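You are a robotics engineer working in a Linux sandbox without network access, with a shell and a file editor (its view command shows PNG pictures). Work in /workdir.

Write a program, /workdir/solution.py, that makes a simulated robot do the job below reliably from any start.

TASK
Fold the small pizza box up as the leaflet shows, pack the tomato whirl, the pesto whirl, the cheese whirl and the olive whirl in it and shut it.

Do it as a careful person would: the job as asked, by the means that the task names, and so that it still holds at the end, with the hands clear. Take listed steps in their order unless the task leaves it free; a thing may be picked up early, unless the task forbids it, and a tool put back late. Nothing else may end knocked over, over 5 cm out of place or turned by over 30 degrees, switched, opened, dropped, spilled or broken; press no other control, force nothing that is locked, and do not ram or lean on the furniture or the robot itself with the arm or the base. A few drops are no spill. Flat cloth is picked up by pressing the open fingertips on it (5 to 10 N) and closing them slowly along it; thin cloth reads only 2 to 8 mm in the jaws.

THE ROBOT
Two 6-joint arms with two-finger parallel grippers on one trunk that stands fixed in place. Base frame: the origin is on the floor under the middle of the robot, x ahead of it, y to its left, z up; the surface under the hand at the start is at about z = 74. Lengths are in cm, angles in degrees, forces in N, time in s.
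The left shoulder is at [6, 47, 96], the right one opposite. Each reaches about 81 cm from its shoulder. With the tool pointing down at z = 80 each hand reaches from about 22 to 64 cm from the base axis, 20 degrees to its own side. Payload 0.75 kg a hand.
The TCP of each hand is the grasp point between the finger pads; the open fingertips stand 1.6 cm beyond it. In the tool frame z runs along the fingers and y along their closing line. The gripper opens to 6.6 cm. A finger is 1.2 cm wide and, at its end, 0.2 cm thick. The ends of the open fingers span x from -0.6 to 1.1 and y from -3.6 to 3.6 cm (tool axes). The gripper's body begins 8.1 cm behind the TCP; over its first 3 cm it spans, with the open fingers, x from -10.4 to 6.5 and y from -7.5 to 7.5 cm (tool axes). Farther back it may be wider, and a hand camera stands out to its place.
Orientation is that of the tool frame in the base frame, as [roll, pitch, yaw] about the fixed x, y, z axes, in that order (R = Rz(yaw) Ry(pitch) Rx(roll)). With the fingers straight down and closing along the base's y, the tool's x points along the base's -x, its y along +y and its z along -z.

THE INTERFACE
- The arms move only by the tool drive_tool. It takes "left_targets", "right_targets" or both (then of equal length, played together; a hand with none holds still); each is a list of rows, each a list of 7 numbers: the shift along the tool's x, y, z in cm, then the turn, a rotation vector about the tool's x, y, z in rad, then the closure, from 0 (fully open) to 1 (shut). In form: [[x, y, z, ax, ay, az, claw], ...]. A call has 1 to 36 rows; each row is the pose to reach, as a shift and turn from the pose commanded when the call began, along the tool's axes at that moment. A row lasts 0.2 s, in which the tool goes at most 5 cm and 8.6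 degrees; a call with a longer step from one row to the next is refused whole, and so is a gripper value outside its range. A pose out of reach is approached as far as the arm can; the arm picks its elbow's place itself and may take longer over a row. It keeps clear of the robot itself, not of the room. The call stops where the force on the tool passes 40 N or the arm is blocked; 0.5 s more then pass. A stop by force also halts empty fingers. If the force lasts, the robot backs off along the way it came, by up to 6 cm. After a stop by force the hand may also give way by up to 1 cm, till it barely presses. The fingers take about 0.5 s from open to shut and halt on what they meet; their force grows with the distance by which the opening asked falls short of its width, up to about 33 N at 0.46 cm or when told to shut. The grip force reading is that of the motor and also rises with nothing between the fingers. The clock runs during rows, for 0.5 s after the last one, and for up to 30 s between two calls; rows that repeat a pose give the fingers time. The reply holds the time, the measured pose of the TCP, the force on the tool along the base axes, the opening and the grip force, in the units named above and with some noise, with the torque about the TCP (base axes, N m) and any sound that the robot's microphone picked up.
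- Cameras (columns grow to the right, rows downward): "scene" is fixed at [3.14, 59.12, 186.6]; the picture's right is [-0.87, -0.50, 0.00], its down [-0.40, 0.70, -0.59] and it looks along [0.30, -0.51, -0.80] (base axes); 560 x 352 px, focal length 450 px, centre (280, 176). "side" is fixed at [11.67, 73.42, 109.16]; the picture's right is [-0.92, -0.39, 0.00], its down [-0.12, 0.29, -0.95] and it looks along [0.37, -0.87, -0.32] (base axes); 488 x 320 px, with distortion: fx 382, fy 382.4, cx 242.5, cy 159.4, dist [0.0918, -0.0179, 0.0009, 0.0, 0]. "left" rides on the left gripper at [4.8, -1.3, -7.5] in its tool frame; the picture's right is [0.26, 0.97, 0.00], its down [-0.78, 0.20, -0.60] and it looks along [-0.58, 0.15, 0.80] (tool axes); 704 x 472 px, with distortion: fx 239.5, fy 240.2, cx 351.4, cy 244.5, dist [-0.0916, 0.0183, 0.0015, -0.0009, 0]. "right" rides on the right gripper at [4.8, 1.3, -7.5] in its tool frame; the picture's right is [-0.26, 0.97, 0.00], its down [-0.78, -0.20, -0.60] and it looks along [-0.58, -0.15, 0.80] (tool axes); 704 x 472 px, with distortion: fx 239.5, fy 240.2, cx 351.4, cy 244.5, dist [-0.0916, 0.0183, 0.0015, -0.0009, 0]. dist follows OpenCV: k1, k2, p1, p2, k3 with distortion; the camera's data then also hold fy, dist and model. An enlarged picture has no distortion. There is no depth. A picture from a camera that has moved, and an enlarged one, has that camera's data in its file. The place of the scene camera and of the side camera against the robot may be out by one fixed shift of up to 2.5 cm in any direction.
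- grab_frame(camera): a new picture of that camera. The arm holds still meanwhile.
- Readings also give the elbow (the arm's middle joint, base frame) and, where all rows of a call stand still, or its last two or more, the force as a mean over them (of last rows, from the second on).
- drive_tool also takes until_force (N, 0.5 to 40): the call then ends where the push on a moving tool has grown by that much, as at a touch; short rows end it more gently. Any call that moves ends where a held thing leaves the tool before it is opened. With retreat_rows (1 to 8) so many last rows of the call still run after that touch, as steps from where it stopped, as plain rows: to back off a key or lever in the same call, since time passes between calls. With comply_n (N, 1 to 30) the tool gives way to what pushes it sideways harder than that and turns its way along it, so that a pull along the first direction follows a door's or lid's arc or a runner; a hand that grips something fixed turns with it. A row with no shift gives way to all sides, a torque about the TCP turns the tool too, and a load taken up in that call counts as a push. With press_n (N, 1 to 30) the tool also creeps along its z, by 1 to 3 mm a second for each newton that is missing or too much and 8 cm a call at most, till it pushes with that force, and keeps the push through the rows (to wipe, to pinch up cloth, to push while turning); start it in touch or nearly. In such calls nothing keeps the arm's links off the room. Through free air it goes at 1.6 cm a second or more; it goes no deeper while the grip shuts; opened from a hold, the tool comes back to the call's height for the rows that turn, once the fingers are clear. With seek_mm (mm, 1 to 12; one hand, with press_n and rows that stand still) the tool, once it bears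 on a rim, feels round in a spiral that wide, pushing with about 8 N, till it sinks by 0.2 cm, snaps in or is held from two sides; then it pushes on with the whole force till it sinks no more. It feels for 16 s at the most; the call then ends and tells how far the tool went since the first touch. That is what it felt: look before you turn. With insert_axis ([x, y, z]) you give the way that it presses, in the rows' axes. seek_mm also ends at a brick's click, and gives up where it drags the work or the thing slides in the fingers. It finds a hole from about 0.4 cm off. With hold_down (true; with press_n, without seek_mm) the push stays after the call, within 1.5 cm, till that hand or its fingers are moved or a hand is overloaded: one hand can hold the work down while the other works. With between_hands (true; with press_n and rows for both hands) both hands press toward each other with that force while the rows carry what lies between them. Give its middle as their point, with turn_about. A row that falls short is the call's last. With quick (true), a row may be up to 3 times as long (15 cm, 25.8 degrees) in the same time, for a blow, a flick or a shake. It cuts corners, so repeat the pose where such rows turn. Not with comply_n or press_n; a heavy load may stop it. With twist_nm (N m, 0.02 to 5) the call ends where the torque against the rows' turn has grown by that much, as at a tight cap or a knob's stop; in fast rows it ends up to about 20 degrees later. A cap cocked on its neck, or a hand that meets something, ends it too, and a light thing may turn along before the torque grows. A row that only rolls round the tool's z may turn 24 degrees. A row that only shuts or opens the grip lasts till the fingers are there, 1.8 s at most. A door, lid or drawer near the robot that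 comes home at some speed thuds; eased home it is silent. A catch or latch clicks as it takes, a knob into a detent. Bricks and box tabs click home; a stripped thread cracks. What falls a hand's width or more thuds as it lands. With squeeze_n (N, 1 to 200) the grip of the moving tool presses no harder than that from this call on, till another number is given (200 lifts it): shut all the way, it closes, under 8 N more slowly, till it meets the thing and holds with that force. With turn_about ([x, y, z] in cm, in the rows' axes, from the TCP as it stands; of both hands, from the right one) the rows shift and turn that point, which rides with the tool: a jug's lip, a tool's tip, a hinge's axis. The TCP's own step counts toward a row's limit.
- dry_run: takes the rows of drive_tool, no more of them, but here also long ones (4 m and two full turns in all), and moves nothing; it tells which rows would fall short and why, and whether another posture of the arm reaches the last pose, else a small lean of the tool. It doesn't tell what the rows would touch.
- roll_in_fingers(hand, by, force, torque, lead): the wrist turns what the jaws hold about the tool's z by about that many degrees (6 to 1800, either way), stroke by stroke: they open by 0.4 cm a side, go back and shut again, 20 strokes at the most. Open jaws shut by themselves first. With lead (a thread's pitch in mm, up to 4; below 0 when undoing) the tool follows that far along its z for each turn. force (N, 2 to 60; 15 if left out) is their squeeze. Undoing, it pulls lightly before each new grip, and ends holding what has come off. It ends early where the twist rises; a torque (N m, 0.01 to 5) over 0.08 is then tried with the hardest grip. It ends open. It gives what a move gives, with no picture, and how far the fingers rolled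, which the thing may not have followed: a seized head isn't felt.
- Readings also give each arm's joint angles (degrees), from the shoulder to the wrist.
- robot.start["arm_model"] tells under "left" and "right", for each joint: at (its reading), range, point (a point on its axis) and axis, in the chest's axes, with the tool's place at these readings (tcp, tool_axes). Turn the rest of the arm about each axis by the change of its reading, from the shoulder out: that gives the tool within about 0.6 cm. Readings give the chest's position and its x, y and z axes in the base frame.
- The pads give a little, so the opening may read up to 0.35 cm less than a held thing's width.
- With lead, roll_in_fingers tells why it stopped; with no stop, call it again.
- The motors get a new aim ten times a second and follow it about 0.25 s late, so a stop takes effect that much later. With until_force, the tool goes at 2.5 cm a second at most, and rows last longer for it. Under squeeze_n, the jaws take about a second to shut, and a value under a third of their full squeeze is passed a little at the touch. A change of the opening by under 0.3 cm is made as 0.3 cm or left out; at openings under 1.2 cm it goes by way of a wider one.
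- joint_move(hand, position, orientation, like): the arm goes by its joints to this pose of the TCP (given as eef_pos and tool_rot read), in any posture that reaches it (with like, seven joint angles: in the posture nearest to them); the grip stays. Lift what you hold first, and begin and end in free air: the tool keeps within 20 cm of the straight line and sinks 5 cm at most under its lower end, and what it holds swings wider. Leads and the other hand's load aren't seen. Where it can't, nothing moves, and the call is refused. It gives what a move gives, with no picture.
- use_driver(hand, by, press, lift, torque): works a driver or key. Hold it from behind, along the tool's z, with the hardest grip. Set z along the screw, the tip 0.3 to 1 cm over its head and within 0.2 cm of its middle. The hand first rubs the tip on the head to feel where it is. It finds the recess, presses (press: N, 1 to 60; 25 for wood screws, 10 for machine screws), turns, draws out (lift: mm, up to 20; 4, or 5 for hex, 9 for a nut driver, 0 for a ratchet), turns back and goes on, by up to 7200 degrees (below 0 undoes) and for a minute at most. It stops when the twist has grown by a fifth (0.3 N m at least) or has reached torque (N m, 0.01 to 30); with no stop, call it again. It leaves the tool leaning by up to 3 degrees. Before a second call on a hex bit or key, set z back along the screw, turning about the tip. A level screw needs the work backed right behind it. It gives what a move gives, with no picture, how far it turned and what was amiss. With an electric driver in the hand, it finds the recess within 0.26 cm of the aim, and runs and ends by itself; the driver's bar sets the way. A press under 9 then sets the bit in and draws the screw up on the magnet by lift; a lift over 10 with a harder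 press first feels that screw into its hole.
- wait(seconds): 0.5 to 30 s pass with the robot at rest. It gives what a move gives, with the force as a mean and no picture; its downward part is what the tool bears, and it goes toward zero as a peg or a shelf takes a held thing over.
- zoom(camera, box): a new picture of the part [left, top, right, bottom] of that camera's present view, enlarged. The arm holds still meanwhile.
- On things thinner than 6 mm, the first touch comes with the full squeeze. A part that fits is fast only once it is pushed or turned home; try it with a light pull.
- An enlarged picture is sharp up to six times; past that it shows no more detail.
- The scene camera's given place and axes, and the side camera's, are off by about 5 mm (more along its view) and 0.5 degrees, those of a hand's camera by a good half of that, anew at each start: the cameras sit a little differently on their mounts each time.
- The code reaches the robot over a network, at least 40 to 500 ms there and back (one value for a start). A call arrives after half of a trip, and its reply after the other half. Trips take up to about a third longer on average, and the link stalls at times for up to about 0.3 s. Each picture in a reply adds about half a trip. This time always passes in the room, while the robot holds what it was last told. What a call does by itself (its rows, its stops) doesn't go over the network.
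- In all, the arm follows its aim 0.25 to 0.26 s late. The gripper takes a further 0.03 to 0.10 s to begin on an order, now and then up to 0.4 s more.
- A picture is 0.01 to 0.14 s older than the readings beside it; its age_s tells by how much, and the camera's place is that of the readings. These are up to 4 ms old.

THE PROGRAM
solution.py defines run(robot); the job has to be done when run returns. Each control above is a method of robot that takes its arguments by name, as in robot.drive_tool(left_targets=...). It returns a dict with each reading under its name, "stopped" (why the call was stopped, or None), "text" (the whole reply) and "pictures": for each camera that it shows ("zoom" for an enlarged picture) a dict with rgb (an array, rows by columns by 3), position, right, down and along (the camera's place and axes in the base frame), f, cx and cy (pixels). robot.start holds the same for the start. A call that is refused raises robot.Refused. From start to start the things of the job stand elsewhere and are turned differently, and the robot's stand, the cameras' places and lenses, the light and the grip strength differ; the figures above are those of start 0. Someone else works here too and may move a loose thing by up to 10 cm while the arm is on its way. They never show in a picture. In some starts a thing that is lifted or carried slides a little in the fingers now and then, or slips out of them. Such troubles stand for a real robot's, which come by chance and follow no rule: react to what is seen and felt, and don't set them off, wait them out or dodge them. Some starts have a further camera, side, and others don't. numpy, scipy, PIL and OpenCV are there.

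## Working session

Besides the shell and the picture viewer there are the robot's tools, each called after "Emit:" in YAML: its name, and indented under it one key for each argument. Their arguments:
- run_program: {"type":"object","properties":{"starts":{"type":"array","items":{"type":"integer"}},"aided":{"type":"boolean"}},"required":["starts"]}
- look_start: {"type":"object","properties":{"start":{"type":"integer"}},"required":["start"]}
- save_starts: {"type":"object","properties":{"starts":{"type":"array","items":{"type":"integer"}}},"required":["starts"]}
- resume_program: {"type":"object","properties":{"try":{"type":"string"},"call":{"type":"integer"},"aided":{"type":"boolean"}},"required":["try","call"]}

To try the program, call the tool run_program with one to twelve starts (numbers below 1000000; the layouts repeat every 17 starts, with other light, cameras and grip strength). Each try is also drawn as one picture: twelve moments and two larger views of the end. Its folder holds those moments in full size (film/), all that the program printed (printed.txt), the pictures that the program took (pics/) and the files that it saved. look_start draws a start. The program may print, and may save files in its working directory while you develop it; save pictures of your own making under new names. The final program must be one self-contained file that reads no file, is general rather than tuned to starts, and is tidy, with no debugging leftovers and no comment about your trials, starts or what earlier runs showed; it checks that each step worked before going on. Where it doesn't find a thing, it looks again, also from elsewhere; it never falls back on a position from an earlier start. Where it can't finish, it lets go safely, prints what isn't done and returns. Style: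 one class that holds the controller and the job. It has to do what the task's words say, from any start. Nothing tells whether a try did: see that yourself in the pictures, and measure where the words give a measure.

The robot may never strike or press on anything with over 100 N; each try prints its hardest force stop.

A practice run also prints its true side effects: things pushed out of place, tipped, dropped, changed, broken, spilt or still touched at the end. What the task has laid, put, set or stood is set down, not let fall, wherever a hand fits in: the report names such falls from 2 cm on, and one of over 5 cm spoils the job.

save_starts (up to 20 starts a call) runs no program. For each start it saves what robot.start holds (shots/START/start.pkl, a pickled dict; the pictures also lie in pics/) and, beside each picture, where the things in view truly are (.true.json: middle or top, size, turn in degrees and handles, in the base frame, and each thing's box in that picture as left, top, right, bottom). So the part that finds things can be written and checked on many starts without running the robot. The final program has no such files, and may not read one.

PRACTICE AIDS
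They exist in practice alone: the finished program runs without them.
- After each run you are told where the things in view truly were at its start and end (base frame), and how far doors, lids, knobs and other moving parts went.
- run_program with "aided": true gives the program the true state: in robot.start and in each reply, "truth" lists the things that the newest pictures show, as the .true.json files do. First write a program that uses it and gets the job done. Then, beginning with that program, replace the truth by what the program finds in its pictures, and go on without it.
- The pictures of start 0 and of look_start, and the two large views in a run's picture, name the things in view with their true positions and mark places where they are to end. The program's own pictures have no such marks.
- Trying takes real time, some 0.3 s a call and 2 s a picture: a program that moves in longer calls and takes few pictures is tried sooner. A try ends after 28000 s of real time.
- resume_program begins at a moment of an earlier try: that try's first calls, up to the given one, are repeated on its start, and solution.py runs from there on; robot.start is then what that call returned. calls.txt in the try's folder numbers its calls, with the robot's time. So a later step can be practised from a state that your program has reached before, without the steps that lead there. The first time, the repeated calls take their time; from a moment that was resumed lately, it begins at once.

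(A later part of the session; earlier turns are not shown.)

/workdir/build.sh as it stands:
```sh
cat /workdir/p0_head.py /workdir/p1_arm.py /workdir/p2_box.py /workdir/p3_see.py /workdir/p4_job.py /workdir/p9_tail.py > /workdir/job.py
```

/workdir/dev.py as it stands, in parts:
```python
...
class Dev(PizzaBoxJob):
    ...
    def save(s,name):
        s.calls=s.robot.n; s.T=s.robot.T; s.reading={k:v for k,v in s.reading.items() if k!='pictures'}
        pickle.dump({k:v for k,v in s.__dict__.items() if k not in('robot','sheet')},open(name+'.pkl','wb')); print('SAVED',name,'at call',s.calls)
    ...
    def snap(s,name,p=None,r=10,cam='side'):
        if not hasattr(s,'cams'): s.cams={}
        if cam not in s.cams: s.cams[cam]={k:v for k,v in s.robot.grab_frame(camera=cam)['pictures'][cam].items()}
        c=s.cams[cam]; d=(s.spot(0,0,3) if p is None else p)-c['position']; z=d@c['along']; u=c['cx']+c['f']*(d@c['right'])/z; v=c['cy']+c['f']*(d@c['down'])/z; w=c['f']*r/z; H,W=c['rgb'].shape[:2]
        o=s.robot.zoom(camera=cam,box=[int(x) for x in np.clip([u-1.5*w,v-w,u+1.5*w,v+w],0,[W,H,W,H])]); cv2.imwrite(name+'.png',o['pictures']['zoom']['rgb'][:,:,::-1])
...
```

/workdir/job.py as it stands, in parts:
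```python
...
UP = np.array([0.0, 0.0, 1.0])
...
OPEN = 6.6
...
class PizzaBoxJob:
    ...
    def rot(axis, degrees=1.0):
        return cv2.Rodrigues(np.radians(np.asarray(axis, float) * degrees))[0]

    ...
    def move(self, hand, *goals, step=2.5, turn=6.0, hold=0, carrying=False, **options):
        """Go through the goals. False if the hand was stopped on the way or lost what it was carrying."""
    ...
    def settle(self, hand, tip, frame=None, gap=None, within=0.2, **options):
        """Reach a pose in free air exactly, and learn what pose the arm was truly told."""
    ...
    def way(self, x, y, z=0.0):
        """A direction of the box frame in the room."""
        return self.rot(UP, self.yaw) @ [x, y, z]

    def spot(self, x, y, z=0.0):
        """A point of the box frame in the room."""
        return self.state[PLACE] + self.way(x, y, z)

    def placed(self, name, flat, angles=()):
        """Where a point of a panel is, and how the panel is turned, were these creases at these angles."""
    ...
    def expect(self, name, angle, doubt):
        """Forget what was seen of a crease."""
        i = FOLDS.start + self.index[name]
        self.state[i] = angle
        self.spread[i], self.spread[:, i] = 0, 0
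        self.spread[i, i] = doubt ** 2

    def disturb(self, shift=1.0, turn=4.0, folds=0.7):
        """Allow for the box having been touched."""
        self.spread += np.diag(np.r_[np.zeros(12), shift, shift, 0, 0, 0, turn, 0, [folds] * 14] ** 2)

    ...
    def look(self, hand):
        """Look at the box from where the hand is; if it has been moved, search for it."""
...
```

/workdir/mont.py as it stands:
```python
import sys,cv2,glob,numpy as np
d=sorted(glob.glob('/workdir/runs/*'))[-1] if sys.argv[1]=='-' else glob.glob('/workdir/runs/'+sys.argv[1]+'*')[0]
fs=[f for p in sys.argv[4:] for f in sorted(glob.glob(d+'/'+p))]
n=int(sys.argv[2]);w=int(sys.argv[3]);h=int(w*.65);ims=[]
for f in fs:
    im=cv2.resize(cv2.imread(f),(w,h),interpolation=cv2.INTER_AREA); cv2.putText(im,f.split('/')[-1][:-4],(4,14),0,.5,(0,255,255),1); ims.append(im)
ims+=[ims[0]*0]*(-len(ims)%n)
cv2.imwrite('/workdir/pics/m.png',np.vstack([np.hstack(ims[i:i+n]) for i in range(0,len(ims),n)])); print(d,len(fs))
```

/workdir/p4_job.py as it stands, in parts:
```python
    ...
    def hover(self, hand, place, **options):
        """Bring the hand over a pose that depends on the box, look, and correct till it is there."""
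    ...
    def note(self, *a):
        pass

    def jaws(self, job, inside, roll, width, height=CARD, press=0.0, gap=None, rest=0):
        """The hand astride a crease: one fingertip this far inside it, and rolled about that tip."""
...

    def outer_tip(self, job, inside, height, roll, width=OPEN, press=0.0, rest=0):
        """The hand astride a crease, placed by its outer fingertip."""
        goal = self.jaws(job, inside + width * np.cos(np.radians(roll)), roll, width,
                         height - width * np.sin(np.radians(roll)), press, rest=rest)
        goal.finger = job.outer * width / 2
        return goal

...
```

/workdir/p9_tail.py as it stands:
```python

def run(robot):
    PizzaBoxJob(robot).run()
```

```bash
cd /workdir && ./lg 1 190 | sed 's/rs=72 rfe=77//; s/ls=72//; s/lfe=78//'; python3 mont.py - 2 560 'u*.png'
```

```text
/workdir/runs/041_start7/
 211 look l ok 33/66 s1 box 38.9,15.5,186 err(0.3,-0.2,0) 
   213 edge l at [  0.15 -16.33   0.22] err [ 0.15 -0.91 -0.12] w 6.6/6.6 gf 0 F [-15  16  17] | 38.6,15.7,186    
   214 up l at [  0.14 -15.88   1.73] err [ 0.14 -0.65 -0.35] w 6.6/6.6 gf 0 F [-4 10 -8] | 38.6,15.7,186   fr=4  to=4  in=3
   215 up l at [  0.11 -15.52   3.01] err [ 0.11 -0.6  -0.26] w 6.6/6.6 gf 0 F [-4 10 -9] | 38.6,15.6,186   fr=7  to=8  in=7
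   216 up l at [  0.14 -15.33   3.61] err [ 0.14 -0.66 -0.3 ] w 6.6/6.6 gf 0 F [-4  8 -8] | 38.6,15.6,186   fr=8  to=10  in=10
   219 up l at [  0.05 -14.98   4.28] err [ 0.05 -0.6  -0.28] w 6.6/6.6 gf 0 F [-6  9 -8] | 38.6,15.6,186   fr=11  to=12  in=12
   221 up l at [  0.07 -14.79   4.65] err [ 0.07 -0.7  -0.33] w 6.6/6.6 gf 0 F [-5  9 -8] | 38.6,15.6,186   fr=12  to=14  in=13
   223 up l at [ -0.01 -13.83   5.26] err [-0.01 -0.04 -0.14] w 6.59/6.6 gf 0 F [-3  2 -9] | 38.6,15.6,186    
   225 up l at [ -0.02 -13.3    5.92] err [-0.02  0.05 -0.01] w 6.59/6.6 gf 0 F [-1  1 -9] | 38.6,15.6,186    
   226 up l at [  0.   -12.06   7.08] err [ 0.    0.04 -0.  ] w 6.59/6.6 gf 0 F [-1  2 -9] | 38.6,15.6,186    
   227 up l at [ 0.02 -9.23  8.37] err [ 0.02 -0.04 -0.17] w 6.59/6.6 gf 0 F [-11   7   0] | 38.6,15.6,186    
   228 up l at [ 0.03 -6.    8.69] err [ 0.03  0.1  -0.07] w 6.59/6.6 gf 0 F [-10   8   0] | 38.6,15.6,186    
 230 look l ok 39/105 s6 box 39.0,15.4,186 err(0.4,-0.2,0) fr=0/1 to=11/-1~11 in=15/-1~10
SAVED raised at call 230
/workdir/runs/041_start7 4
```

View /workdir/pics/m.png

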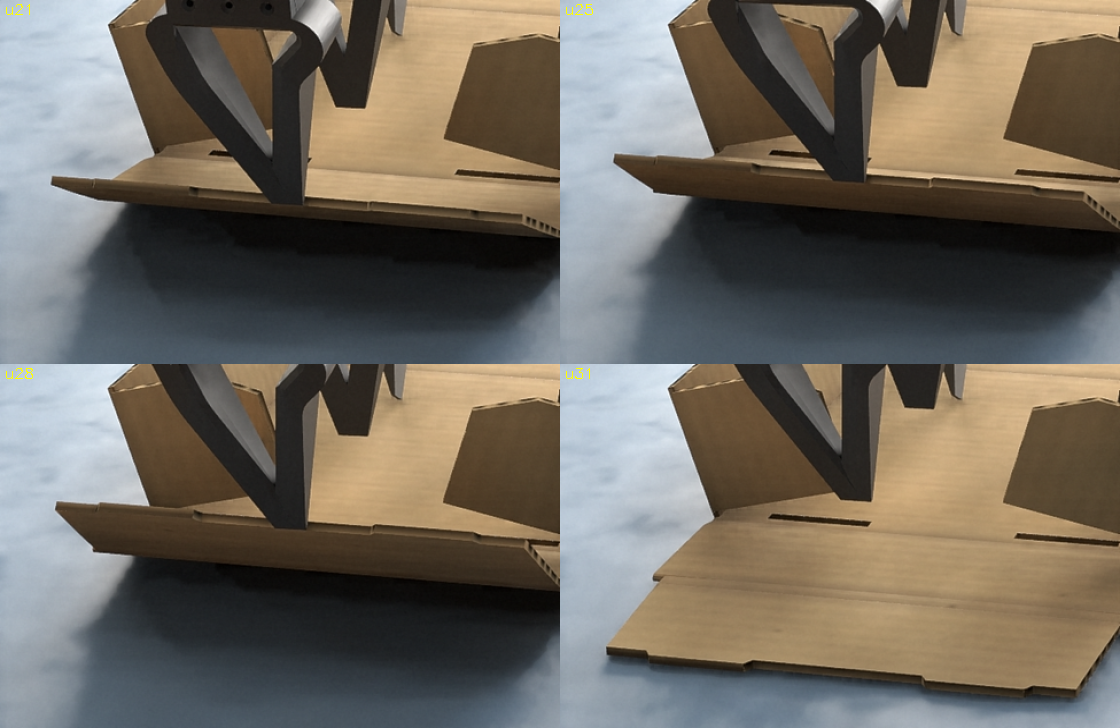

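```bash
cd /workdir
python3 - <<'E'
s=open('/workdir/p4_job.py').read()
a=s.index("    def outer_tip(")
s=s[:a]+'''    def outer_tip(self, job, inside, height, roll, width=OPEN, push=(0, 0), rest=0):
        """The hand astride a crease, placed by its outer fingertip, which pushes inward and down."""
        goal = self.jaws(job, inside + width * np.cos(np.radians(roll)), roll, width,
                         height - width * np.sin(np.radians(roll)), rest=rest)
        goal.finger = job.outer * width / 2
        goal.push = -push[0] * self.way(*self.outward[self.index[job.panel]]) - push[1] * UP
        return goal

    def strip_edge(self):
        """How far inside the front crease and how high the free edge of the inner wall is."""
        edge = (self.placed("inner", (0, -19.5))[0] - self.spot(0, -8.65)) @ self.rot(UP, self.yaw)
        return edge[1], edge[2]

    def curl_front(self, job):
        """Lift the flat strip's edge off the table with a fingertip that bears hard on it."""
        hand = job.hand
        above = self.outer_tip(job, -11.7, 1.2, -6)
        self.settle(hand, above.tip, above.frame)
        goals = [self.outer_tip(job, -11.7, 0, -6, push=(0, 3), rest=1), self.outer_tip(job, -10.85, 0, -6, push=(14, 2), rest=1)]
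        for angle in np.radians(np.linspace(5, 50, 8)):
            slant = max(angle - 0.25, 0)
            goals.append(self.outer_tip(job, -5.5 - 5.35 * np.cos(angle), 5.35 * np.sin(angle), -6,
                                        push=(15 * np.cos(slant), 15 * np.sin(slant))))
        for k in range(0,10,2):
            self.move(hand, *goals[k:k+2], step=0.4)
            self.note('curl', hand)
        self.move(hand, self.outer_tip(job, -11.7, 3.5, -6), self.outer_tip(job, -11.7, 8, -6))
        for name in ("top", "inner"):
            self.expect(name, 7, 8)
        self.disturb()

    def raise_front(self, job):
        """Take the strip's raised edge up on the outer finger's pad."""
        hand, (inside, height) = job.hand, self.strip_edge()
        low = max(height - 1.5, 0.1)
        above = self.outer_tip(job, inside - 1, height + 1, -10)
        self.settle(hand, above.tip, above.frame)
        path = [(inside - 1, low), (inside + 0.9, low), (-9.3, 2), (-8.2, 4), (-6.5, 5.6), (-4.5, 6.8), (-2.5, 7.6), (-0.5, 7.8), (1, 7.5)]
        for point in path:
            self.move(hand, self.outer_tip(job, *point, -10), step=0.6)
            self.note('up', hand)
        self.snap('top',self.spot(0,-10,5),9)
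        self.move(hand, self.outer_tip(job, -4, 9, -10), self.outer_tip(job, -8, 10, -10), self.outer_tip(job, -9, 14, -10))
        for name, angle in (("front", 35), ("top", 15), ("inner", 15)):
            self.expect(name, angle, 15)
        self.disturb()
'''
open('/workdir/p4_job.py','w').write(s)
E
sh build.sh
cat > solution.py <<'E'
import sys
sys.path.insert(0,'/workdir')
from dev import *
@guard
def run(robot):
    d=Dev(robot,'040_start7/pin2.pkl')
    job=SimpleNamespace(hand='left',panel='front',at=(0,-8.65),outer=1)
    d.hover('left', lambda: d.outer_tip(job, -11.7, 8, -6))
    d.curl_front(job)
    d.hover('left', lambda: d.outer_tip(job, -11.7, 8, -6))
    print(d.strip_edge())
    d.save('curl')
    d.raise_front(job)
    d.look('left')
    d.save('raised'); d.snap('b',r=14)
E
```

```text
(no output)
```

Emit:
resume_program:
  try: "040_start7"
  call: 209
  aided: true

```text
start 7: the program ran to its end; ended at 483 s after 26 calls; force stops 0; side effects: wj box is still touched; picture: runs/042_start7/film.png
truly, at the start (base frame, cm): small pizza box middle [41.1, 7.8, 74.1], turned -177.0 degrees; tomato whirl middle [35.7, -35.6, 75.5], turned -81.0 degrees; small pizza box inside top [41.1, 7.7, 74.3], turned -177.0 degrees; pesto whirl middle [37.1, -44.1, 75.5], turned -11.0 degrees; cheese whirl middle [44.2, -34.2, 75.5], turned 59.0 degrees; olive whirl middle [45.6, -42.7, 75.5], turned 129.0 degrees; small pizza box right back ear middle [31.0, -3.9, 74.1], turned to 0.0 degrees (shut 90.0, open 0.0); small pizza box right side middle [30.4, 7.3, 74.1], turned to -0.0 degrees (shut 90.0, open 0.0); small pizza box back wall middle [41.7, -3.4, 74.1], turned to -0.0 degrees (shut 90.0, open 0.0); small pizza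 box right lid wing middle [32.6, -14.9, 74.1], turned to 0.0 degrees (shut 90.0, open 0.0); small pizza box lid middle [42.2, -14.1, 74.1], turned to 0.0 degrees (shut 90.0, open 0.0); small pizza box right front ear middle [29.8, 18.5, 74.1], turned to -0.0 degrees (shut 90.0, open 0.0); small pizza box left back ear middle [52.4, -2.8, 74.1], turned to 0.0 degrees (shut 90.0, open 0.0); small pizza box front wall middle [40.5, 19.0, 74.1], turned to -0.0 degrees (shut 90.0, open 0.0); small pizza box left side middle [51.8, 8.4, 74.1], turned to -0.0 degrees (shut 90.0, open 0.0); small baking tray middle [40.7, -39.2, 74.5], turned -81.0 degrees
truly, at the end (base frame, cm): small pizza box middle [38.7, 15.5, 74.1], turned -174.0 degrees; tomato whirl middle [35.7, -35.6, 75.5], turned -81.0 degrees; small pizza box inside top [38.7, 15.3, 74.3], turned -174.0 degrees; pesto whirl middle [37.1, -44.1, 75.5], turned -11.0 degrees; cheese whirl middle [44.2, -34.2, 75.5], turned 59.0 degrees; olive whirl middle [45.6, -42.7, 75.5], turned 129.0 degrees; small pizza box back wall middle [39.9, 4.3, 74.1], turned to 0.1 degrees (shut 90.0, open 0.0); small pizza box right side middle [29.8, 14.5, 76.6], turned to 72.4 degrees (shut 90.0, open 0.0); small pizza box right back ear middle [31.0, 3.4, 76.6], turned to 0.5 degrees (shut 90.0, open 0.0); small pizza box left side middle [47.6, 16.4, 76.6], turned to 72.2 degrees (shut 90.0, open 0.0); small pizza box left back ear middle [48.8, 5.3, 76.6], turned to -1.0 degrees (shut 90.0, open 0.0); small pizza box inner wall middle [37.2, 29.9, 79.3], turned to 12.7 degrees (shut 90.0, open 0.0); small pizza box wall top middle [37.3, 28.8, 76.7], turned to 30.5 degrees (shut 90.0, open 0.0); small pizza box left front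 ear middle [44.0, 25.0, 77.5], turned to 77.7 degrees (shut 90.0, open 0.0); small pizza box front wall middle [37.6, 26.4, 75.3], turned to 25.8 degrees (shut 90.0, open 0.0); small pizza box right front ear middle [31.6, 23.7, 77.4], turned to 77.0 degrees (shut 90.0, open 0.0)
truly, parts that move: small pizza box right back ear turns from 90 (shut) to 0 (open) degrees: 0 at the start, 0 to 0.5 on the way, 0.5 at the end; small pizza box right side turns from 90 (shut) to 0 (open) degrees: -0 at the start, -0 to 72.4 on the way, 72.4 at the end; small pizza box back wall turns from 90 (shut) to 0 (open) degrees: -0 at the start, -0 to 0.1 on the way, 0.1 at the end; small pizza box right lid wing turns from 90 (shut) to 0 (open) degrees: 0 at the start, 0 to 0 on the way, 0 at the end; small pizza box lid turns from 90 (shut) to 0 (open) degrees: 0 at the start, 0 to 0 on the way, 0 at the end; small pizza box right front ear turns from 90 (shut) to 0 (open) degrees: -0 at the start, -0 to 77 on the way, 77 at the end; small pizza box left back ear turns from 90 (shut) to 0 (open) degrees: 0 at the start, -1.1 to 0 on the way, -1 at the end; small pizza box front wall turns from 90 (shut) to 0 (open) degrees: -0 at the start, -0 to 56.9 on the way, 25.8 at the end
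```

```bash
cd /workdir && ./lg 1 190 | sed 's/rs=72 rfe=77//; s/ls=72//; s/lfe=78//'; python3 mont.py - 2 560 'top.png' b.png
```

```text
/workdir/runs/042_start7/
 211 look l ok 33/67 s1 box 38.9,15.5,186 err(0.3,-0.2,0) 
   213 curl l at [ -0.3  -15.89   0.49] err [-0.3   0.32  0.15] w 6.6/6.6 gf 0 F [-15  18   4] | 38.7,15.6,186    
   214 curl l at [ -0.28 -15.77   1.53] err [-0.28  0.34  0.13] w 6.6/6.6 gf 0 F [-2 15 -8] | 38.7,15.5,186   fr=2  to=4  in=4
   215 curl l at [ -0.23 -15.41   2.64] err [-0.23  0.34  0.09] w 6.6/6.6 gf 0 F [-4 16 -7] | 38.7,15.5,186    to=12  in=12
   216 curl l at [  0.05 -13.9    3.77] err [0.05 1.24 0.19] w 6.59/6.6 gf 0 F [-3  1 -8] | 38.7,15.5,186     in=2
   217 curl l at [  0.28 -13.23   4.26] err [ 0.28  1.07 -0.19] w 6.59/6.6 gf 0 F [-3  2 -9] | 38.7,15.5,186     in=3
 220 look l ok 35/66 s1 box 39.0,15.3,186 err(0.3,-0.2,0) to=3/1~6 in=4/3~6
(np.float64(-10.82422748161629), np.float64(0.4962277076814843))
SAVED curl at call 220
   222 up l at [  0.01 -17.2    0.58] err [ 0.01  0.02 -0.09] w 6.59/6.6 gf 0 F [ 4 -2  5] | 38.7,15.5,186     in=3
   223 up l at [  0.05 -16.09   0.51] err [ 0.05 -0.77 -0.16] w 6.6/6.6 gf 0 F [-14  14   9] | 38.7,15.5,186     in=3
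   224 up l at [  0.03 -15.68   2.17] err [ 0.03 -0.98 -0.4 ] w 6.6/6.6 gf 0 F [-6 13 -6] | 38.7,15.5,186    to=10  in=12
   225 up l at [ -0.11 -13.99   4.61] err [-0.11 -0.39  0.04] w 6.6/6.6 gf 0 F [-5  7 -7] | 38.7,15.5,186   fr=4  to=24  in=26
   226 up l at [ -0.14 -12.15   6.21] err [-0.14 -0.25  0.04] w 6.6/6.6 gf 1 F [-3  4 -7] | 38.7,15.5,186   fr=12  to=35  in=28
   227 up l at [ -0.14 -10.15   7.4 ] err [-0.14 -0.25  0.03] w 6.6/6.6 gf 0 F [-2  6 -8] | 38.7,15.5,186   fr=22  to=45  in=28
   228 up l at [-0.09 -8.18  8.04] err [-0.09 -0.28 -0.13] w 6.6/6.6 gf 0 F [-11  10   2] | 38.7,15.5,186   fr=33  to=52  in=28
   229 up l at [-0.03 -6.12  8.26] err [-0.03 -0.22 -0.11] w 6.6/6.6 gf 0 F [-10  10   2] | 38.7,15.5,186   fr=47  to=56  in=27
   230 up l at [-0.08 -4.57  8.16] err [-0.08 -0.17  0.08] w 6.6/6.6 gf 0 F [-11  10   2] | 38.7,15.5,186   fr=57  to=60  in=27
 234 look l ok 14/68 s11 box 39.0,15.1,186 err(0.3,-0.4,0) fr=84/26 to=16/30~10 in=15/13~11
SAVED raised at call 234
/workdir/runs/042_start7 2
```

View /workdir/pics/m.png

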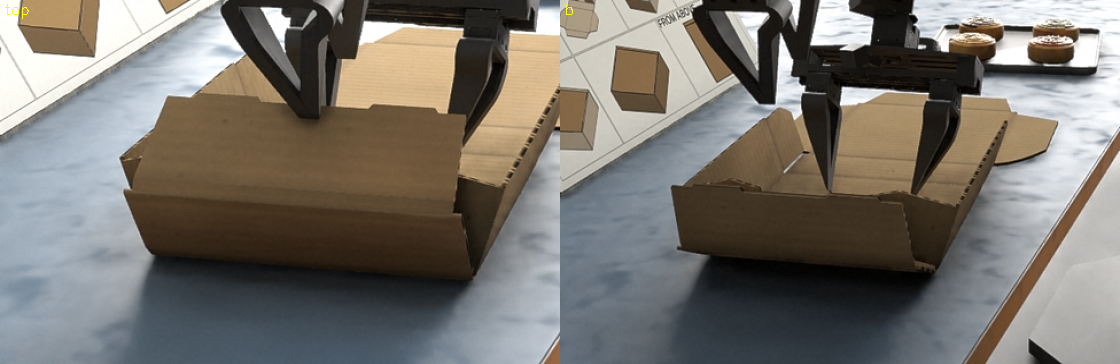

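```bash
cd /workdir && cat >> p4_job.py <<'E'

    def astride(self, job, inner, outer, push=(0, 0), rest=0):
        """The hand with its two fingertips at these places, each given as (inside the crease, height)."""
        inward, up = np.subtract(inner, outer)
        goal = self.outer_tip(job, *outer, -np.degrees(np.arctan2(up, inward)), np.hypot(inward, up), push, rest)
        goal.finger = 0
        return goal

    def roll_front(self, job):
        """Push the inner wall over with one finger, prop the front wall with the other, and pinch them together."""
        hand = job.hand
        above = self.astride(job, (-9.5, 10), (-13.9, 5.6))
        self.settle(hand, above.tip, above.frame, above.gap)
        path = [((-9, 6), (-13.4, 1.6)), ((-6, 6.2), (-10.4, 1.8)), ((-4.3, 7), (-8.7, 2.6)), ((-2.4, 7.6), (-6.8, 3.2)),
                ((-0.5, 7.7), (-4.9, 3.3)), ((1, 7.3), (-3.4, 2.9)), ((1.8, 6.7), (-1.5, 2.9)), ((3, 6.4), (-0.7, 3.1)),
                ((4.2, 5.7), (0.0, 3.3)), ((4.3, 4.5), (0, 3.2)), ((3.9, 3.3), (0, 2.9)), ((2.6, 1.9), (0, 1.9)), ((1.6, 1.5), (0, 1.5))]
        for k, (inner, outer) in enumerate(path):
            ok = self.move(hand, self.astride(job, inner, outer), step=0.6, turn=3)
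            self.note('over', hand)
            if k in (6, 8, 10, 12): self.snap(f'o{k:02d}', self.spot(0, -8, 4), 8)
            if not ok:
                return
        goal = self.astride(job, (1.0, 1.5), (-0.1, 1.5))
        goal.gap = 0
        self.move(hand, goal, hold=5)
        self.note('click', hand)
        self.move(hand, self.astride(job, (2, 1.5), (-1, 1.5), rest=2), self.astride(job, (2, 10), (-1, 10)))
        self.note('free', hand)
E
sh build.sh
cat > solution.py <<'E'
import sys
sys.path.insert(0,'/workdir')
from dev import *
@guard
def run(robot):
    d=Dev(robot,'042_start7/raised.pkl')
    job=SimpleNamespace(hand='left',panel='front',at=(0,-8.65),outer=1)
    d.roll_front(job)
    d.snap('oz',r=12)
    for n in ('front','top','inner','left side','right side','left front ear','right front ear'): d.expect(n,90,5)
    d.look('left')
    d.save('front')
E
```

```text
(no output)
```

Emit:
resume_program:
  try: "042_start7"
  call: 234
  aided: true

```text
start 7: the program ran to its end; ended at 506 s after 17 calls; force stops 1, the hardest at 40 N; side effects: wj box inner is still touched; picture: runs/043_start7/film.png
truly, at the start (base frame, cm): small pizza box middle [41.1, 7.8, 74.1], turned -177.0 degrees; tomato whirl middle [35.7, -35.6, 75.5], turned -81.0 degrees; small pizza box inside top [41.1, 7.7, 74.3], turned -177.0 degrees; pesto whirl middle [37.1, -44.1, 75.5], turned -11.0 degrees; cheese whirl middle [44.2, -34.2, 75.5], turned 59.0 degrees; olive whirl middle [45.6, -42.7, 75.5], turned 129.0 degrees; small pizza box right back ear middle [31.0, -3.9, 74.1], turned to 0.0 degrees (shut 90.0, open 0.0); small pizza box right side middle [30.4, 7.3, 74.1], turned to -0.0 degrees (shut 90.0, open 0.0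); small pizza box back wall middle [41.7, -3.4, 74.1], turned to -0.0 degrees (shut 90.0, open 0.0); small pizza box right lid wing middle [32.6, -14.9, 74.1], turned to 0.0 degrees (shut 90.0, open 0.0); small pizza box lid middle [42.2, -14.1, 74.1], turned to 0.0 degrees (shut 90.0, open 0.0); small pizza box right front ear middle [29.8, 18.5, 74.1], turned to -0.0 degrees (shut 90.0, open 0.0); small pizza box left back ear middle [52.4, -2.8, 74.1], turned to 0.0 degrees (shut 90.0, open 0.0); small pizza box front wall middle [40.5, 19.0, 74.1], turned to -0.0 degrees (shut 90.0, open 0.0); small pizza box left side middle [51.8, 8.4, 74.1], turned to -0.0 degrees (shut 90.0, open 0.0); small baking tray middle [40.7, -39.2, 74.5], turned -81.0 degrees
truly, at the end (base frame, cm): small pizza box middle [38.9, 15.3, 74.1], turned -174.0 degrees; tomato whirl middle [35.7, -35.6, 75.5], turned -81.0 degrees; small pizza box inside top [38.9, 15.1, 74.3], turned -174.0 degrees; pesto whirl middle [37.1, -44.1, 75.5], turned -11.0 degrees; cheese whirl middle [44.2, -34.2, 75.5], turned 59.0 degrees; olive whirl middle [45.6, -42.7, 75.5], turned 129.0 degrees; small pizza box wall top middle [38.1, 23.2, 79.4], turned to 50.7 degrees (shut 90.0, open 0.0); small pizza box inner wall middle [38.4, 20.4, 79.8], turned to 30.2 degrees (shut 90.0, open 0.0); small pizza box front wall middle [38.0, 23.7, 76.7], turned to 94.8 degrees (shut 90.0, open 0.0); small pizza box back wall middle [40.0, 4.1, 74.1], turned to 0.0 degrees (shut 90.0, open 0.0); small pizza box left front ear middle [44.4, 22.5, 77.1], turned to 123.9 degrees (shut 90.0, open 0.0); small pizza box right front ear middle [32.0, 21.2, 77.1], turned to 125.9 degrees (shut 90.0, open 0.0); small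 pizza box right side middle [30.3, 14.4, 76.7], turned to 79.1 degrees (shut 90.0, open 0.0); small pizza box right back ear middle [31.4, 3.3, 76.7], turned to 0.5 degrees (shut 90.0, open 0.0); small pizza box left side middle [47.4, 16.1, 76.7], turned to 79.6 degrees (shut 90.0, open 0.0); small pizza box left back ear middle [48.6, 5.0, 76.6], turned to -1.0 degrees (shut 90.0, open 0.0)
truly, parts that move: small pizza box right back ear turns from 90 (shut) to 0 (open) degrees: 0 at the start, 0 to 0.5 on the way, 0.5 at the end; small pizza box right side turns from 90 (shut) to 0 (open) degrees: -0 at the start, -0 to 79.1 on the way, 79.1 at the end; small pizza box back wall turns from 90 (shut) to 0 (open) degrees: -0 at the start, -0 to 0.2 on the way, 0 at the end; small pizza box right lid wing turns from 90 (shut) to 0 (open) degrees: 0 at the start, 0 to 0 on the way, 0 at the end; small pizza box lid turns from 90 (shut) to 0 (open) degrees: 0 at the start, 0 to 0 on the way, 0 at the end; small pizza box right front ear turns from 90 (shut) to 0 (open) degrees: -0 at the start, -0 to 126.4 on the way, 125.9 at the end; small pizza box left back ear turns from 90 (shut) to 0 (open) degrees: 0 at the start, -1.1 to 0 on the way, -1 at the end; small pizza box front wall turns from 90 (shut) to 0 (open) degrees: -0 at the start, -0 to 95.3 on the way, 94.8 at the end
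```

```bash
cd /workdir && ./lg 1 190 ; python3 mont.py - 3 480 'o*.png'
```

```text
/workdir/runs/043_start7/
   236 over l at [ -0.09 -19.85   3.63] err [-0.09  0.   -0.17] w 6.19/6.2 gf 0 F [-10   0   6] | 38.7,15.5,186  rs=72 rfe=77 fr=26 ls=72 to=30 lfe=78 in=13
   237 over l at [ -0.07 -16.87   3.85] err [-0.07 -0.02 -0.15] w 6.18/6.2 gf 0 F [-3  2 -8] | 38.7,15.5,186  rs=72 rfe=77 fr=31 ls=72 to=33 lfe=78 in=13
   238 over l at [ -0.15 -15.17   4.74] err [-0.15 -0.02 -0.06] w 6.18/6.2 gf 0 F [-3  3 -8] | 38.7,15.5,186  rs=72 rfe=77 fr=42 ls=72 to=38 lfe=78 in=14
   239 over l at [ -0.22 -13.36   5.36] err [-0.22 -0.11 -0.04] w 6.18/6.2 gf 0 F [-2  3 -7] | 38.7,15.5,186  rs=72 rfe=77 fr=51 ls=72 to=45 lfe=78 in=17
   240 over l at [ -0.23 -11.45   5.51] err [-0.23 -0.1   0.01] w 6.18/6.2 gf 0 F [-9  4  7] | 38.7,15.5,186  rs=72 rfe=79 fr=62 ls=72 to=48 lfe=79 in=18
   241 over l at [ -0.24 -10.07   5.08] err [-0.24 -0.22 -0.02] w 6.2/6.2 gf 0 F [-9  5  8] | 38.7,15.5,186  rs=72 rfe=82 fr=69 ls=72 to=55 lfe=82 in=21
   242 over l at [-0.27 -8.43  5.03] err [-0.27  0.07  0.23] w 5.13/5.0 gf 1 F [-9  4  8] | 38.7,15.5,186  rs=73 rfe=95 fr=78 ls=73 to=55 lfe=95 in=22
   244 over l at [-0.27 -7.48  4.89] err [-0.27  0.02  0.14] w 5.1/5.0 gf 0 F [-4  3 -5] | 38.7,15.5,186  rs=75 rfe=110 fr=88 ls=75 to=53 lfe=110 in=22
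   245 over l at [-0.41 -6.64  5.01] err [-0.41 -0.09  0.51] w 4.78/4.8 gf 0 F [-6  9  1] | 38.7,15.5,186  rs=78 rfe=123 fr=95 ls=78 to=52 lfe=121 in=23
   247 over l at [-0.49 -6.36  5.27] err [-0.49  0.14  1.42] w 4.36/4.5 gf 0 F [-18  18  29] | 38.7,15.4,186  rs=78 rfe=126 fr=95 ls=79 to=47 lfe=123 in=33
   !! 248 ['stopped in row 3 (left hand): the force on the tool passed its limit at 40 N (the readings are from after the ']
   248 over l at [-0.57 -6.28  5.41] err [0. 0. 0.] w 4.4/4.2 gf 0 F [ 6 -2  6] | 38.8,15.3,186  rs=79 rfe=126 fr=95 ls=80 to=50 lfe=124 in=31
 251 look l ok 9/44 s3 box 39.1,15.1,186 err(0.2,-0.2,-0) to=91/51~5 in=90/30~5 rs=90/79~5 rfe=90/126~5 ls=85/80 lfe=89/124
SAVED front at call 251
/workdir/runs/043_start7 4
```

View /workdir/pics/m.png

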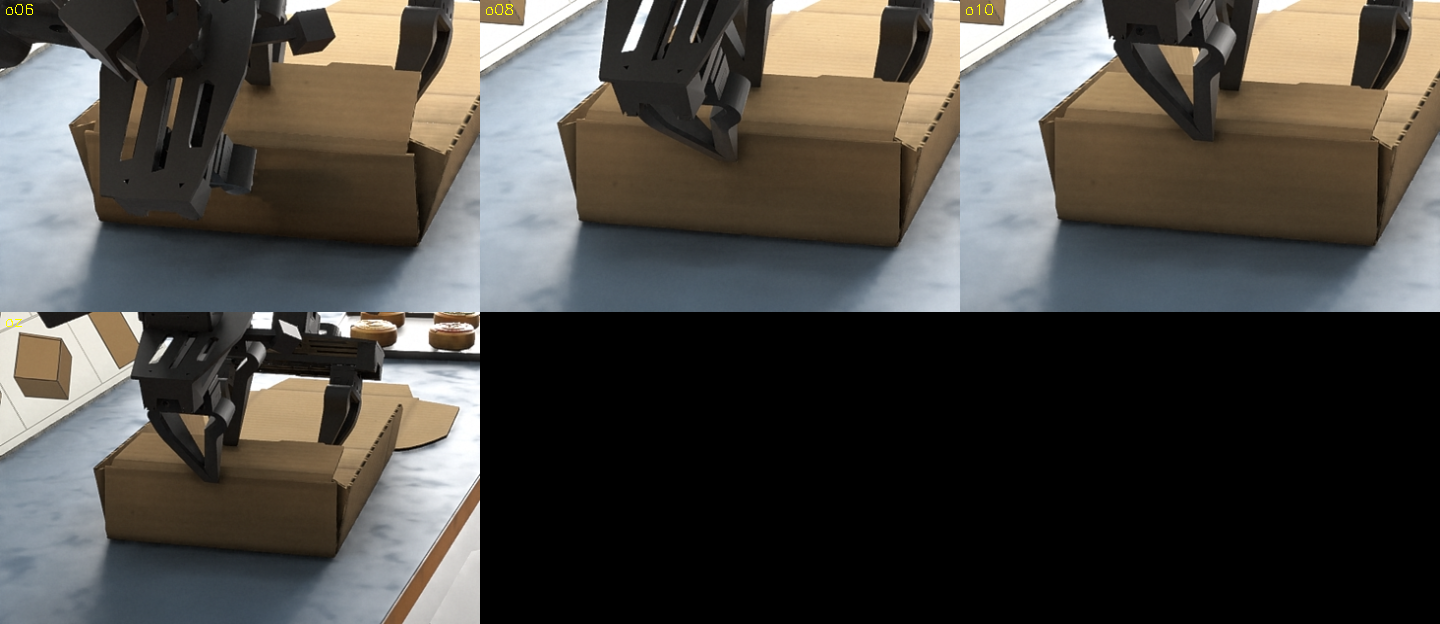

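```bash
cd /workdir
python3 - <<'E'
s=open('/workdir/p4_job.py').read()
a=s.index("        above = self.astride(job, (-9.5, 10)"); b=s.index("        for k, (inner, outer) in enumerate(path):")
s=s[:a]+'''        above = self.astride(job, (-8.5, 9), (-11.7, 5.8))
        self.settle(hand, above.tip, above.frame, above.gap)
        path = [((-8, 4.7), (-11.2, 1.5)), ((-5.8, 4.9), (-8.8, 1.5)), ((-3.7, 6.3), (-6.1, 2.7)), ((-1.1, 7.1), (-3.1, 3.4)),
                ((0.64, 7.1), (-1.0, 3.7)), ((2.6, 7.9), (-0.2, 3.8)), ((3.6, 7), (-0.2, 3.6)), ((4.2, 6.0), (-0.2, 3.4)), 
                ((4.2, 5), (-0.35, 3.2)), ((3.9, 3.9), (-0.5, 3.0)), ((2.9, 2.4), (-0.35, 2.4)), ((1.6, 1.5), (-0.2, 1.5))]
'''+s[b:]
s=s.replace("if k in (6, 8, 10, 12)","if k in (5, 9, 11)")
open('/workdir/p4_job.py','w').write(s)
E
sh build.sh
```

```text
(no output)
```

Emit:
resume_program:
  try: "042_start7"
  call: 234
  aided: true

```text
start 7: the program ran to its end; ended at 509 s after 17 calls; force stops 1, the hardest at 40 N; side effects: wj box front is still touched; wj box inner is still touched; picture: runs/044_start7/film.png
truly, at the start (base frame, cm): small pizza box middle [41.1, 7.8, 74.1], turned -177.0 degrees; tomato whirl middle [35.7, -35.6, 75.5], turned -81.0 degrees; small pizza box inside top [41.1, 7.7, 74.3], turned -177.0 degrees; pesto whirl middle [37.1, -44.1, 75.5], turned -11.0 degrees; cheese whirl middle [44.2, -34.2, 75.5], turned 59.0 degrees; olive whirl middle [45.6, -42.7, 75.5], turned 129.0 degrees; small pizza box right back ear middle [31.0, -3.9, 74.1], turned to 0.0 degrees (shut 90.0, open 0.0); small pizza box right side middle [30.4, 7.3, 74.1], turned to -0.0 degrees (shut 90.0, open 0.0); small pizza box back wall middle [41.7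, -3.4, 74.1], turned to -0.0 degrees (shut 90.0, open 0.0); small pizza box right lid wing middle [32.6, -14.9, 74.1], turned to 0.0 degrees (shut 90.0, open 0.0); small pizza box lid middle [42.2, -14.1, 74.1], turned to 0.0 degrees (shut 90.0, open 0.0); small pizza box right front ear middle [29.8, 18.5, 74.1], turned to -0.0 degrees (shut 90.0, open 0.0); small pizza box left back ear middle [52.4, -2.8, 74.1], turned to 0.0 degrees (shut 90.0, open 0.0); small pizza box front wall middle [40.5, 19.0, 74.1], turned to -0.0 degrees (shut 90.0, open 0.0); small pizza box left side middle [51.8, 8.4, 74.1], turned to -0.0 degrees (shut 90.0, open 0.0); small baking tray middle [40.7, -39.2, 74.5], turned -81.0 degrees
truly, at the end (base frame, cm): small pizza box middle [38.8, 15.4, 74.1], turned -174.0 degrees; tomato whirl middle [35.7, -35.6, 75.5], turned -81.0 degrees; small pizza box inside top [38.8, 15.2, 74.3], turned -174.0 degrees; pesto whirl middle [37.1, -44.1, 75.5], turned -11.0 degrees; cheese whirl middle [44.2, -34.2, 75.5], turned 59.0 degrees; olive whirl middle [45.6, -42.7, 75.5], turned 129.0 degrees; small pizza box inner wall middle [38.3, 20.8, 79.6], turned to 42.7 degrees (shut 90.0, open 0.0); small pizza box wall top middle [38.0, 23.5, 79.5], turned to 48.1 degrees (shut 90.0, open 0.0); small pizza box front wall middle [38.0, 23.9, 76.7], turned to 92.0 degrees (shut 90.0, open 0.0); small pizza box back wall middle [39.9, 4.2, 74.1], turned to 0.0 degrees (shut 90.0, open 0.0); small pizza box left front ear middle [43.7, 23.3, 77.0], turned to 107.1 degrees (shut 90.0, open 0.0); small pizza box right front ear middle [32.4, 22.1, 77.0], turned to 108.7 degrees (shut 90.0, open 0.0); small pizza box right side middle [30.4, 14.5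, 76.7], turned to 82.8 degrees (shut 90.0, open 0.0); small pizza box right back ear middle [31.5, 3.4, 76.7], turned to 0.5 degrees (shut 90.0, open 0.0); small pizza box left side middle [47.2, 16.2, 76.7], turned to 82.8 degrees (shut 90.0, open 0.0); small pizza box left back ear middle [48.4, 5.1, 76.7], turned to -1.0 degrees (shut 90.0, open 0.0)
truly, parts that move: small pizza box right back ear turns from 90 (shut) to 0 (open) degrees: 0 at the start, 0 to 0.5 on the way, 0.5 at the end; small pizza box right side turns from 90 (shut) to 0 (open) degrees: -0 at the start, -0 to 82.8 on the way, 82.8 at the end; small pizza box back wall turns from 90 (shut) to 0 (open) degrees: -0 at the start, -0 to 0.2 on the way, 0 at the end; small pizza box right lid wing turns from 90 (shut) to 0 (open) degrees: 0 at the start, 0 to 0 on the way, 0 at the end; small pizza box lid turns from 90 (shut) to 0 (open) degrees: 0 at the start, 0 to 0 on the way, 0 at the end; small pizza box right front ear turns from 90 (shut) to 0 (open) degrees: -0 at the start, -0 to 116 on the way, 108.7 at the end; small pizza box left back ear turns from 90 (shut) to 0 (open) degrees: 0 at the start, -1 to 0 on the way, -1 at the end; small pizza box front wall turns from 90 (shut) to 0 (open) degrees: -0 at the start, -0 to 94.6 on the way, 92 at the end
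```

```bash
cd /workdir && ./lg 1 190 | sed 's/ at \[[^]]*\]//'; python3 mont.py - 4 400 'o*.png'
```

```text
/workdir/runs/044_start7/
   237 over l err [ 0.04 -0.   -0.12] w 4.52/4.5 gf 0 F [-8  1  7] | 38.7,15.5,186  rs=72 rfe=77 fr=26 ls=72 to=30 lfe=78 in=13
   238 over l err [-0.03  0.06 -0.09] w 4.51/4.5 gf 0 F [-9  2  6] | 38.7,15.5,186  rs=72 rfe=77 fr=30 ls=72 to=35 lfe=78 in=14
   239 over l err [-0.01 -0.03 -0.07] w 4.5/4.3 gf 0 F [-9  3  7] | 38.7,15.5,186  rs=72 rfe=77 fr=49 ls=72 to=39 lfe=78 in=14
   240 over l err [-0.08 -0.   -0.22] w 4.19/4.2 gf 0 F [-9  4  7] | 38.7,15.5,186  rs=72 rfe=81 fr=67 ls=72 to=43 lfe=81 in=16
   241 over l err [-0.05 -0.02 -0.16] w 3.71/3.8 gf 1 F [-9  3  8] | 38.7,15.5,186  rs=72 rfe=89 fr=82 ls=72 to=40 lfe=89 in=16
   242 over l err [-0.07 -0.25 -0.16] w 5.0/5.0 gf 1 F [-4  5 -8] | 38.7,15.5,186  rs=73 rfe=100 fr=91 ls=73 to=34 lfe=100 in=15
   244 over l err [-0.2  -0.05  0.11] w 4.95/5.1 gf 0 F [-3  5 -6] | 38.7,15.5,186  rs=76 rfe=110 fr=95 ls=76 to=42 lfe=110 in=19
   245 over l err [-0.38  0.09  0.53] w 5.2/5.1 gf 0 F [-4  6 -2] | 38.7,15.5,186  rs=78 rfe=115 fr=94 ls=78 to=49 lfe=115 in=24
   246 over l err [-0.36  0.29  1.02] w 4.92/4.9 gf 0 F [-14  12  18] | 38.7,15.5,186  rs=79 rfe=115 fr=94 ls=79 to=41 lfe=115 in=40
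   247 over l err [-0.47  0.55  1.67] w 4.57/4.5 gf 0 F [-19  16  27] | 38.7,15.4,186  rs=82 rfe=116 fr=93 ls=82 to=43 lfe=116 in=46
   !! 249 ['stopped in row 3 (left hand): the force on the tool passed its limit at 40 N (the readings are from after the ']
   249 over l err [0. 0. 0.] w 5.39/3.9 gf 0 F [ 7 -4  3] | 38.8,15.4,186  rs=82 rfe=112 fr=92 ls=82 to=47 lfe=111 in=43
 251 look l FAIL 6/81 s6 box 39.3,15.2,186 err(0.5,-0.2,-0) to=90/48~5 in=90/43~5 rs=90/83~5 rfe=87/109~5 lfe=89/108~5
 251 look l FAIL 0/79 s3 box 43.5,15.4,186 err(4.7,-0.0,-0) to=90/48~5 in=90/43~5 rfe=90/109~5 ls=90/83~5 lfe=90/108~5
SAVED front at call 251
/workdir/runs/044_start7 3
```

View /workdir/pics/m.png

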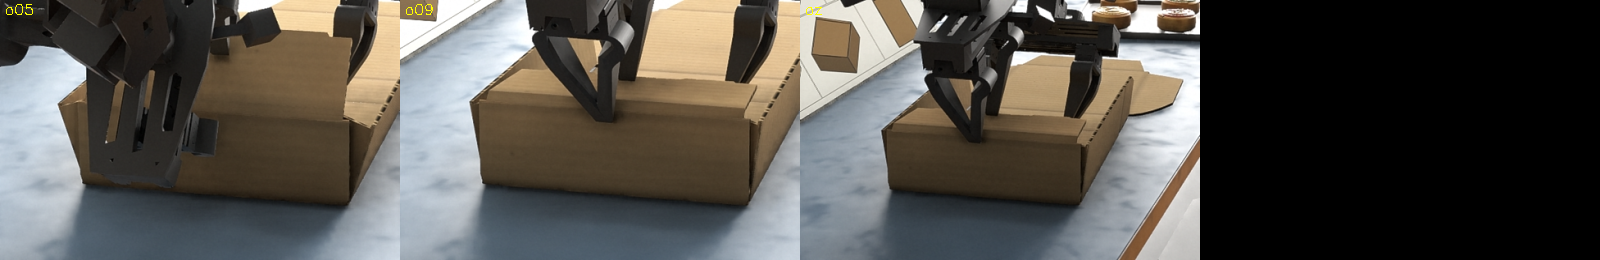

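```bash
cd /workdir && python3 - <<'E'
s=open('/workdir/p4_job.py').read()
a=s.index("        path = [((-8, 4.7)"); b=s.index("        for k, (inner, outer) in enumerate(path):")
s=s[:a]+'''        path = [((-8, 4.7), (-11.2, 1.5)), ((-5.8, 4.9), (-8.8, 1.5)), ((-3.7, 6.3), (-6.1, 2.7)), ((-1.1, 7.1), (-3.1, 3.4)),
                ((0.4, 7.1), (-1.3, 3.7)), ((1.9, 7.9), (-0.9, 3.8)), ((2.9, 7), (-0.9, 3.6)), ((3.4, 6.0), (-1, 3.4)), 
                ((3.3, 5), (-1.2, 3.2)), ((3.0, 4), (-1.2, 3.0)), ((2.7, 3.2), (-1, 2.7)), ((2.3, 2.4), (-0.7, 2.4)), ((1.4, 1.5), (-0.3, 1.5))]
'''+s[b:]
s=s.replace("if k in (5, 9, 11)","if k in (9, 12)")
open('/workdir/p4_job.py','w').write(s)
E
sh build.sh
```

```text
(no output)
```

Emit:
resume_program:
  try: "042_start7"
  call: 234
  aided: true

```text
start 7: the program ran to its end; ended at 507 s after 15 calls; force stops 1, the hardest at 40 N; side effects: wj box front is still touched; wj box inner is still touched; picture: runs/045_start7/film.png
truly, at the start (base frame, cm): small pizza box middle [41.1, 7.8, 74.1], turned -177.0 degrees; tomato whirl middle [35.7, -35.6, 75.5], turned -81.0 degrees; small pizza box inside top [41.1, 7.7, 74.3], turned -177.0 degrees; pesto whirl middle [37.1, -44.1, 75.5], turned -11.0 degrees; cheese whirl middle [44.2, -34.2, 75.5], turned 59.0 degrees; olive whirl middle [45.6, -42.7, 75.5], turned 129.0 degrees; small pizza box right back ear middle [31.0, -3.9, 74.1], turned to 0.0 degrees (shut 90.0, open 0.0); small pizza box right side middle [30.4, 7.3, 74.1], turned to -0.0 degrees (shut 90.0, open 0.0); small pizza box back wall middle [41.7, -3.4, 74.1], turned to -0.0 degrees (shut 90.0, open 0.0); small pizza box right lid wing middle [32.6, -14.9, 74.1],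 turned to 0.0 degrees (shut 90.0, open 0.0); small pizza box lid middle [42.2, -14.1, 74.1], turned to 0.0 degrees (shut 90.0, open 0.0); small pizza box right front ear middle [29.8, 18.5, 74.1], turned to -0.0 degrees (shut 90.0, open 0.0); small pizza box left back ear middle [52.4, -2.8, 74.1], turned to 0.0 degrees (shut 90.0, open 0.0); small pizza box front wall middle [40.5, 19.0, 74.1], turned to -0.0 degrees (shut 90.0, open 0.0); small pizza box left side middle [51.8, 8.4, 74.1], turned to -0.0 degrees (shut 90.0, open 0.0); small baking tray middle [40.7, -39.2, 74.5], turned -81.0 degrees
truly, at the end (base frame, cm): small pizza box middle [38.7, 15.4, 74.1], turned -174.0 degrees; tomato whirl middle [35.7, -35.6, 75.5], turned -81.0 degrees; small pizza box inside top [38.8, 15.3, 74.3], turned -174.0 degrees; pesto whirl middle [37.1, -44.1, 75.5], turned -11.0 degrees; cheese whirl middle [44.2, -34.2, 75.5], turned 59.0 degrees; olive whirl middle [45.6, -42.7, 75.5], turned 129.0 degrees; small pizza box inner wall middle [38.2, 20.8, 79.6], turned to 39.2 degrees (shut 90.0, open 0.0); small pizza box wall top middle [37.9, 23.6, 79.5], turned to 50.1 degrees (shut 90.0, open 0.0); small pizza box front wall middle [37.9, 23.9, 76.7], turned to 92.2 degrees (shut 90.0, open 0.0); small pizza box back wall middle [39.9, 4.3, 74.2], turned to 0.0 degrees (shut 90.0, open 0.0); small pizza box left front ear middle [43.7, 23.4, 77.0], turned to 108.3 degrees (shut 90.0, open 0.0); small pizza box right front ear middle [32.2, 22.0, 77.0], turned to 112.9 degrees (shut 90.0, open 0.0); small pizza box right side middle [30.3, 14.6, 76.7], turned to 82.6 degrees (shut 90.0, open 0.0); small pizza box right back ear middle [31.5, 3.4, 76.7], turned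 to 0.5 degrees (shut 90.0, open 0.0); small pizza box left side middle [47.2, 16.3, 76.7], turned to 82.8 degrees (shut 90.0, open 0.0); small pizza box left back ear middle [48.4, 5.2, 76.7], turned to -1.0 degrees (shut 90.0, open 0.0)
truly, parts that move: small pizza box right back ear turns from 90 (shut) to 0 (open) degrees: 0 at the start, 0 to 0.5 on the way, 0.5 at the end; small pizza box right side turns from 90 (shut) to 0 (open) degrees: -0 at the start, -0 to 82.7 on the way, 82.6 at the end; small pizza box back wall turns from 90 (shut) to 0 (open) degrees: -0 at the start, -0 to 0.2 on the way, 0 at the end; small pizza box right lid wing turns from 90 (shut) to 0 (open) degrees: 0 at the start, 0 to 0 on the way, 0 at the end; small pizza box lid turns from 90 (shut) to 0 (open) degrees: 0 at the start, 0 to 0 on the way, 0 at the end; small pizza box right front ear turns from 90 (shut) to 0 (open) degrees: -0 at the start, -0 to 116.1 on the way, 112.9 at the end; small pizza box left back ear turns from 90 (shut) to 0 (open) degrees: 0 at the start, -1 to 0 on the way, -1 at the end; small pizza box front wall turns from 90 (shut) to 0 (open) degrees: -0 at the start, -0 to 94.2 on the way, 92.2 at the end
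```

```bash
cd /workdir && ./lg 1 190 | sed 's/ at \[[^]]*\]//' | tail -n +5; python3 mont.py - 3 400 'o*.png'
```

```text
   239 over l err [-0.08 -0.   -0.18] w 4.19/4.2 gf 0 F [-10   4   8] | 38.7,15.5,186  rs=72 rfe=81 fr=67 ls=72 to=44 lfe=81 in=16
   240 over l err [-0.1  -0.05 -0.11] w 3.8/3.8 gf 0 F [-9  4  8] | 38.7,15.5,186  rs=72 rfe=85 fr=77 ls=72 to=45 lfe=85 in=16
   241 over l err [-0.2  -0.08  0.03] w 4.99/5.0 gf 0 F [-2  3 -8] | 38.7,15.5,186  rs=72 rfe=90 fr=82 ls=72 to=41 lfe=90 in=16
   242 over l err [-0.24  0.1   0.32] w 5.01/5.1 gf 1 F [-2  3 -4] | 38.7,15.5,186  rs=74 rfe=102 fr=88 ls=74 to=45 lfe=102 in=19
   243 over l err [-0.27  0.4   0.63] w 5.05/5.1 gf 2 F [-3  2 -1] | 38.7,15.5,186  rs=77 rfe=112 fr=93 ls=77 to=48 lfe=112 in=22
   244 over l err [-0.34  0.75  1.05] w 4.92/4.8 gf 3 F [-11   6  16] | 38.7,15.5,186  rs=79 rfe=116 fr=94 ls=80 to=46 lfe=115 in=34
   245 over l err [-0.34  1.06  1.75] w 4.4/4.3 gf 2 F [-16   7  24] | 38.7,15.5,186  rs=80 rfe=116 fr=94 ls=81 to=44 lfe=116 in=40
   !! 247 ['stopped in row 3 (left hand): the force on the tool passed its limit at 40 N (the readings are from after the ']
   247 over l err [0. 0. 0.] w 5.05/3.7 gf 0 F [ 5 -2  3] | 38.7,15.4,186  rs=82 rfe=116 fr=93 ls=82 to=49 lfe=116 in=39
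 249 look l FAIL -2/68 s3 box 39.1,15.2,186 err(0.4,-0.2,0) to=90/50~5 in=91/39~5 rs=90/83~5 rfe=89/113~5 lfe=87/109~5
 249 look l FAIL 3/89 s3 box 43.5,15.4,186 err(4.8,0.0,-0) to=90/50~5 in=90/39~5 rfe=90/113~5 ls=90/83~5 lfe=90/109~5
SAVED front at call 249
/workdir/runs/045_start7 2
```

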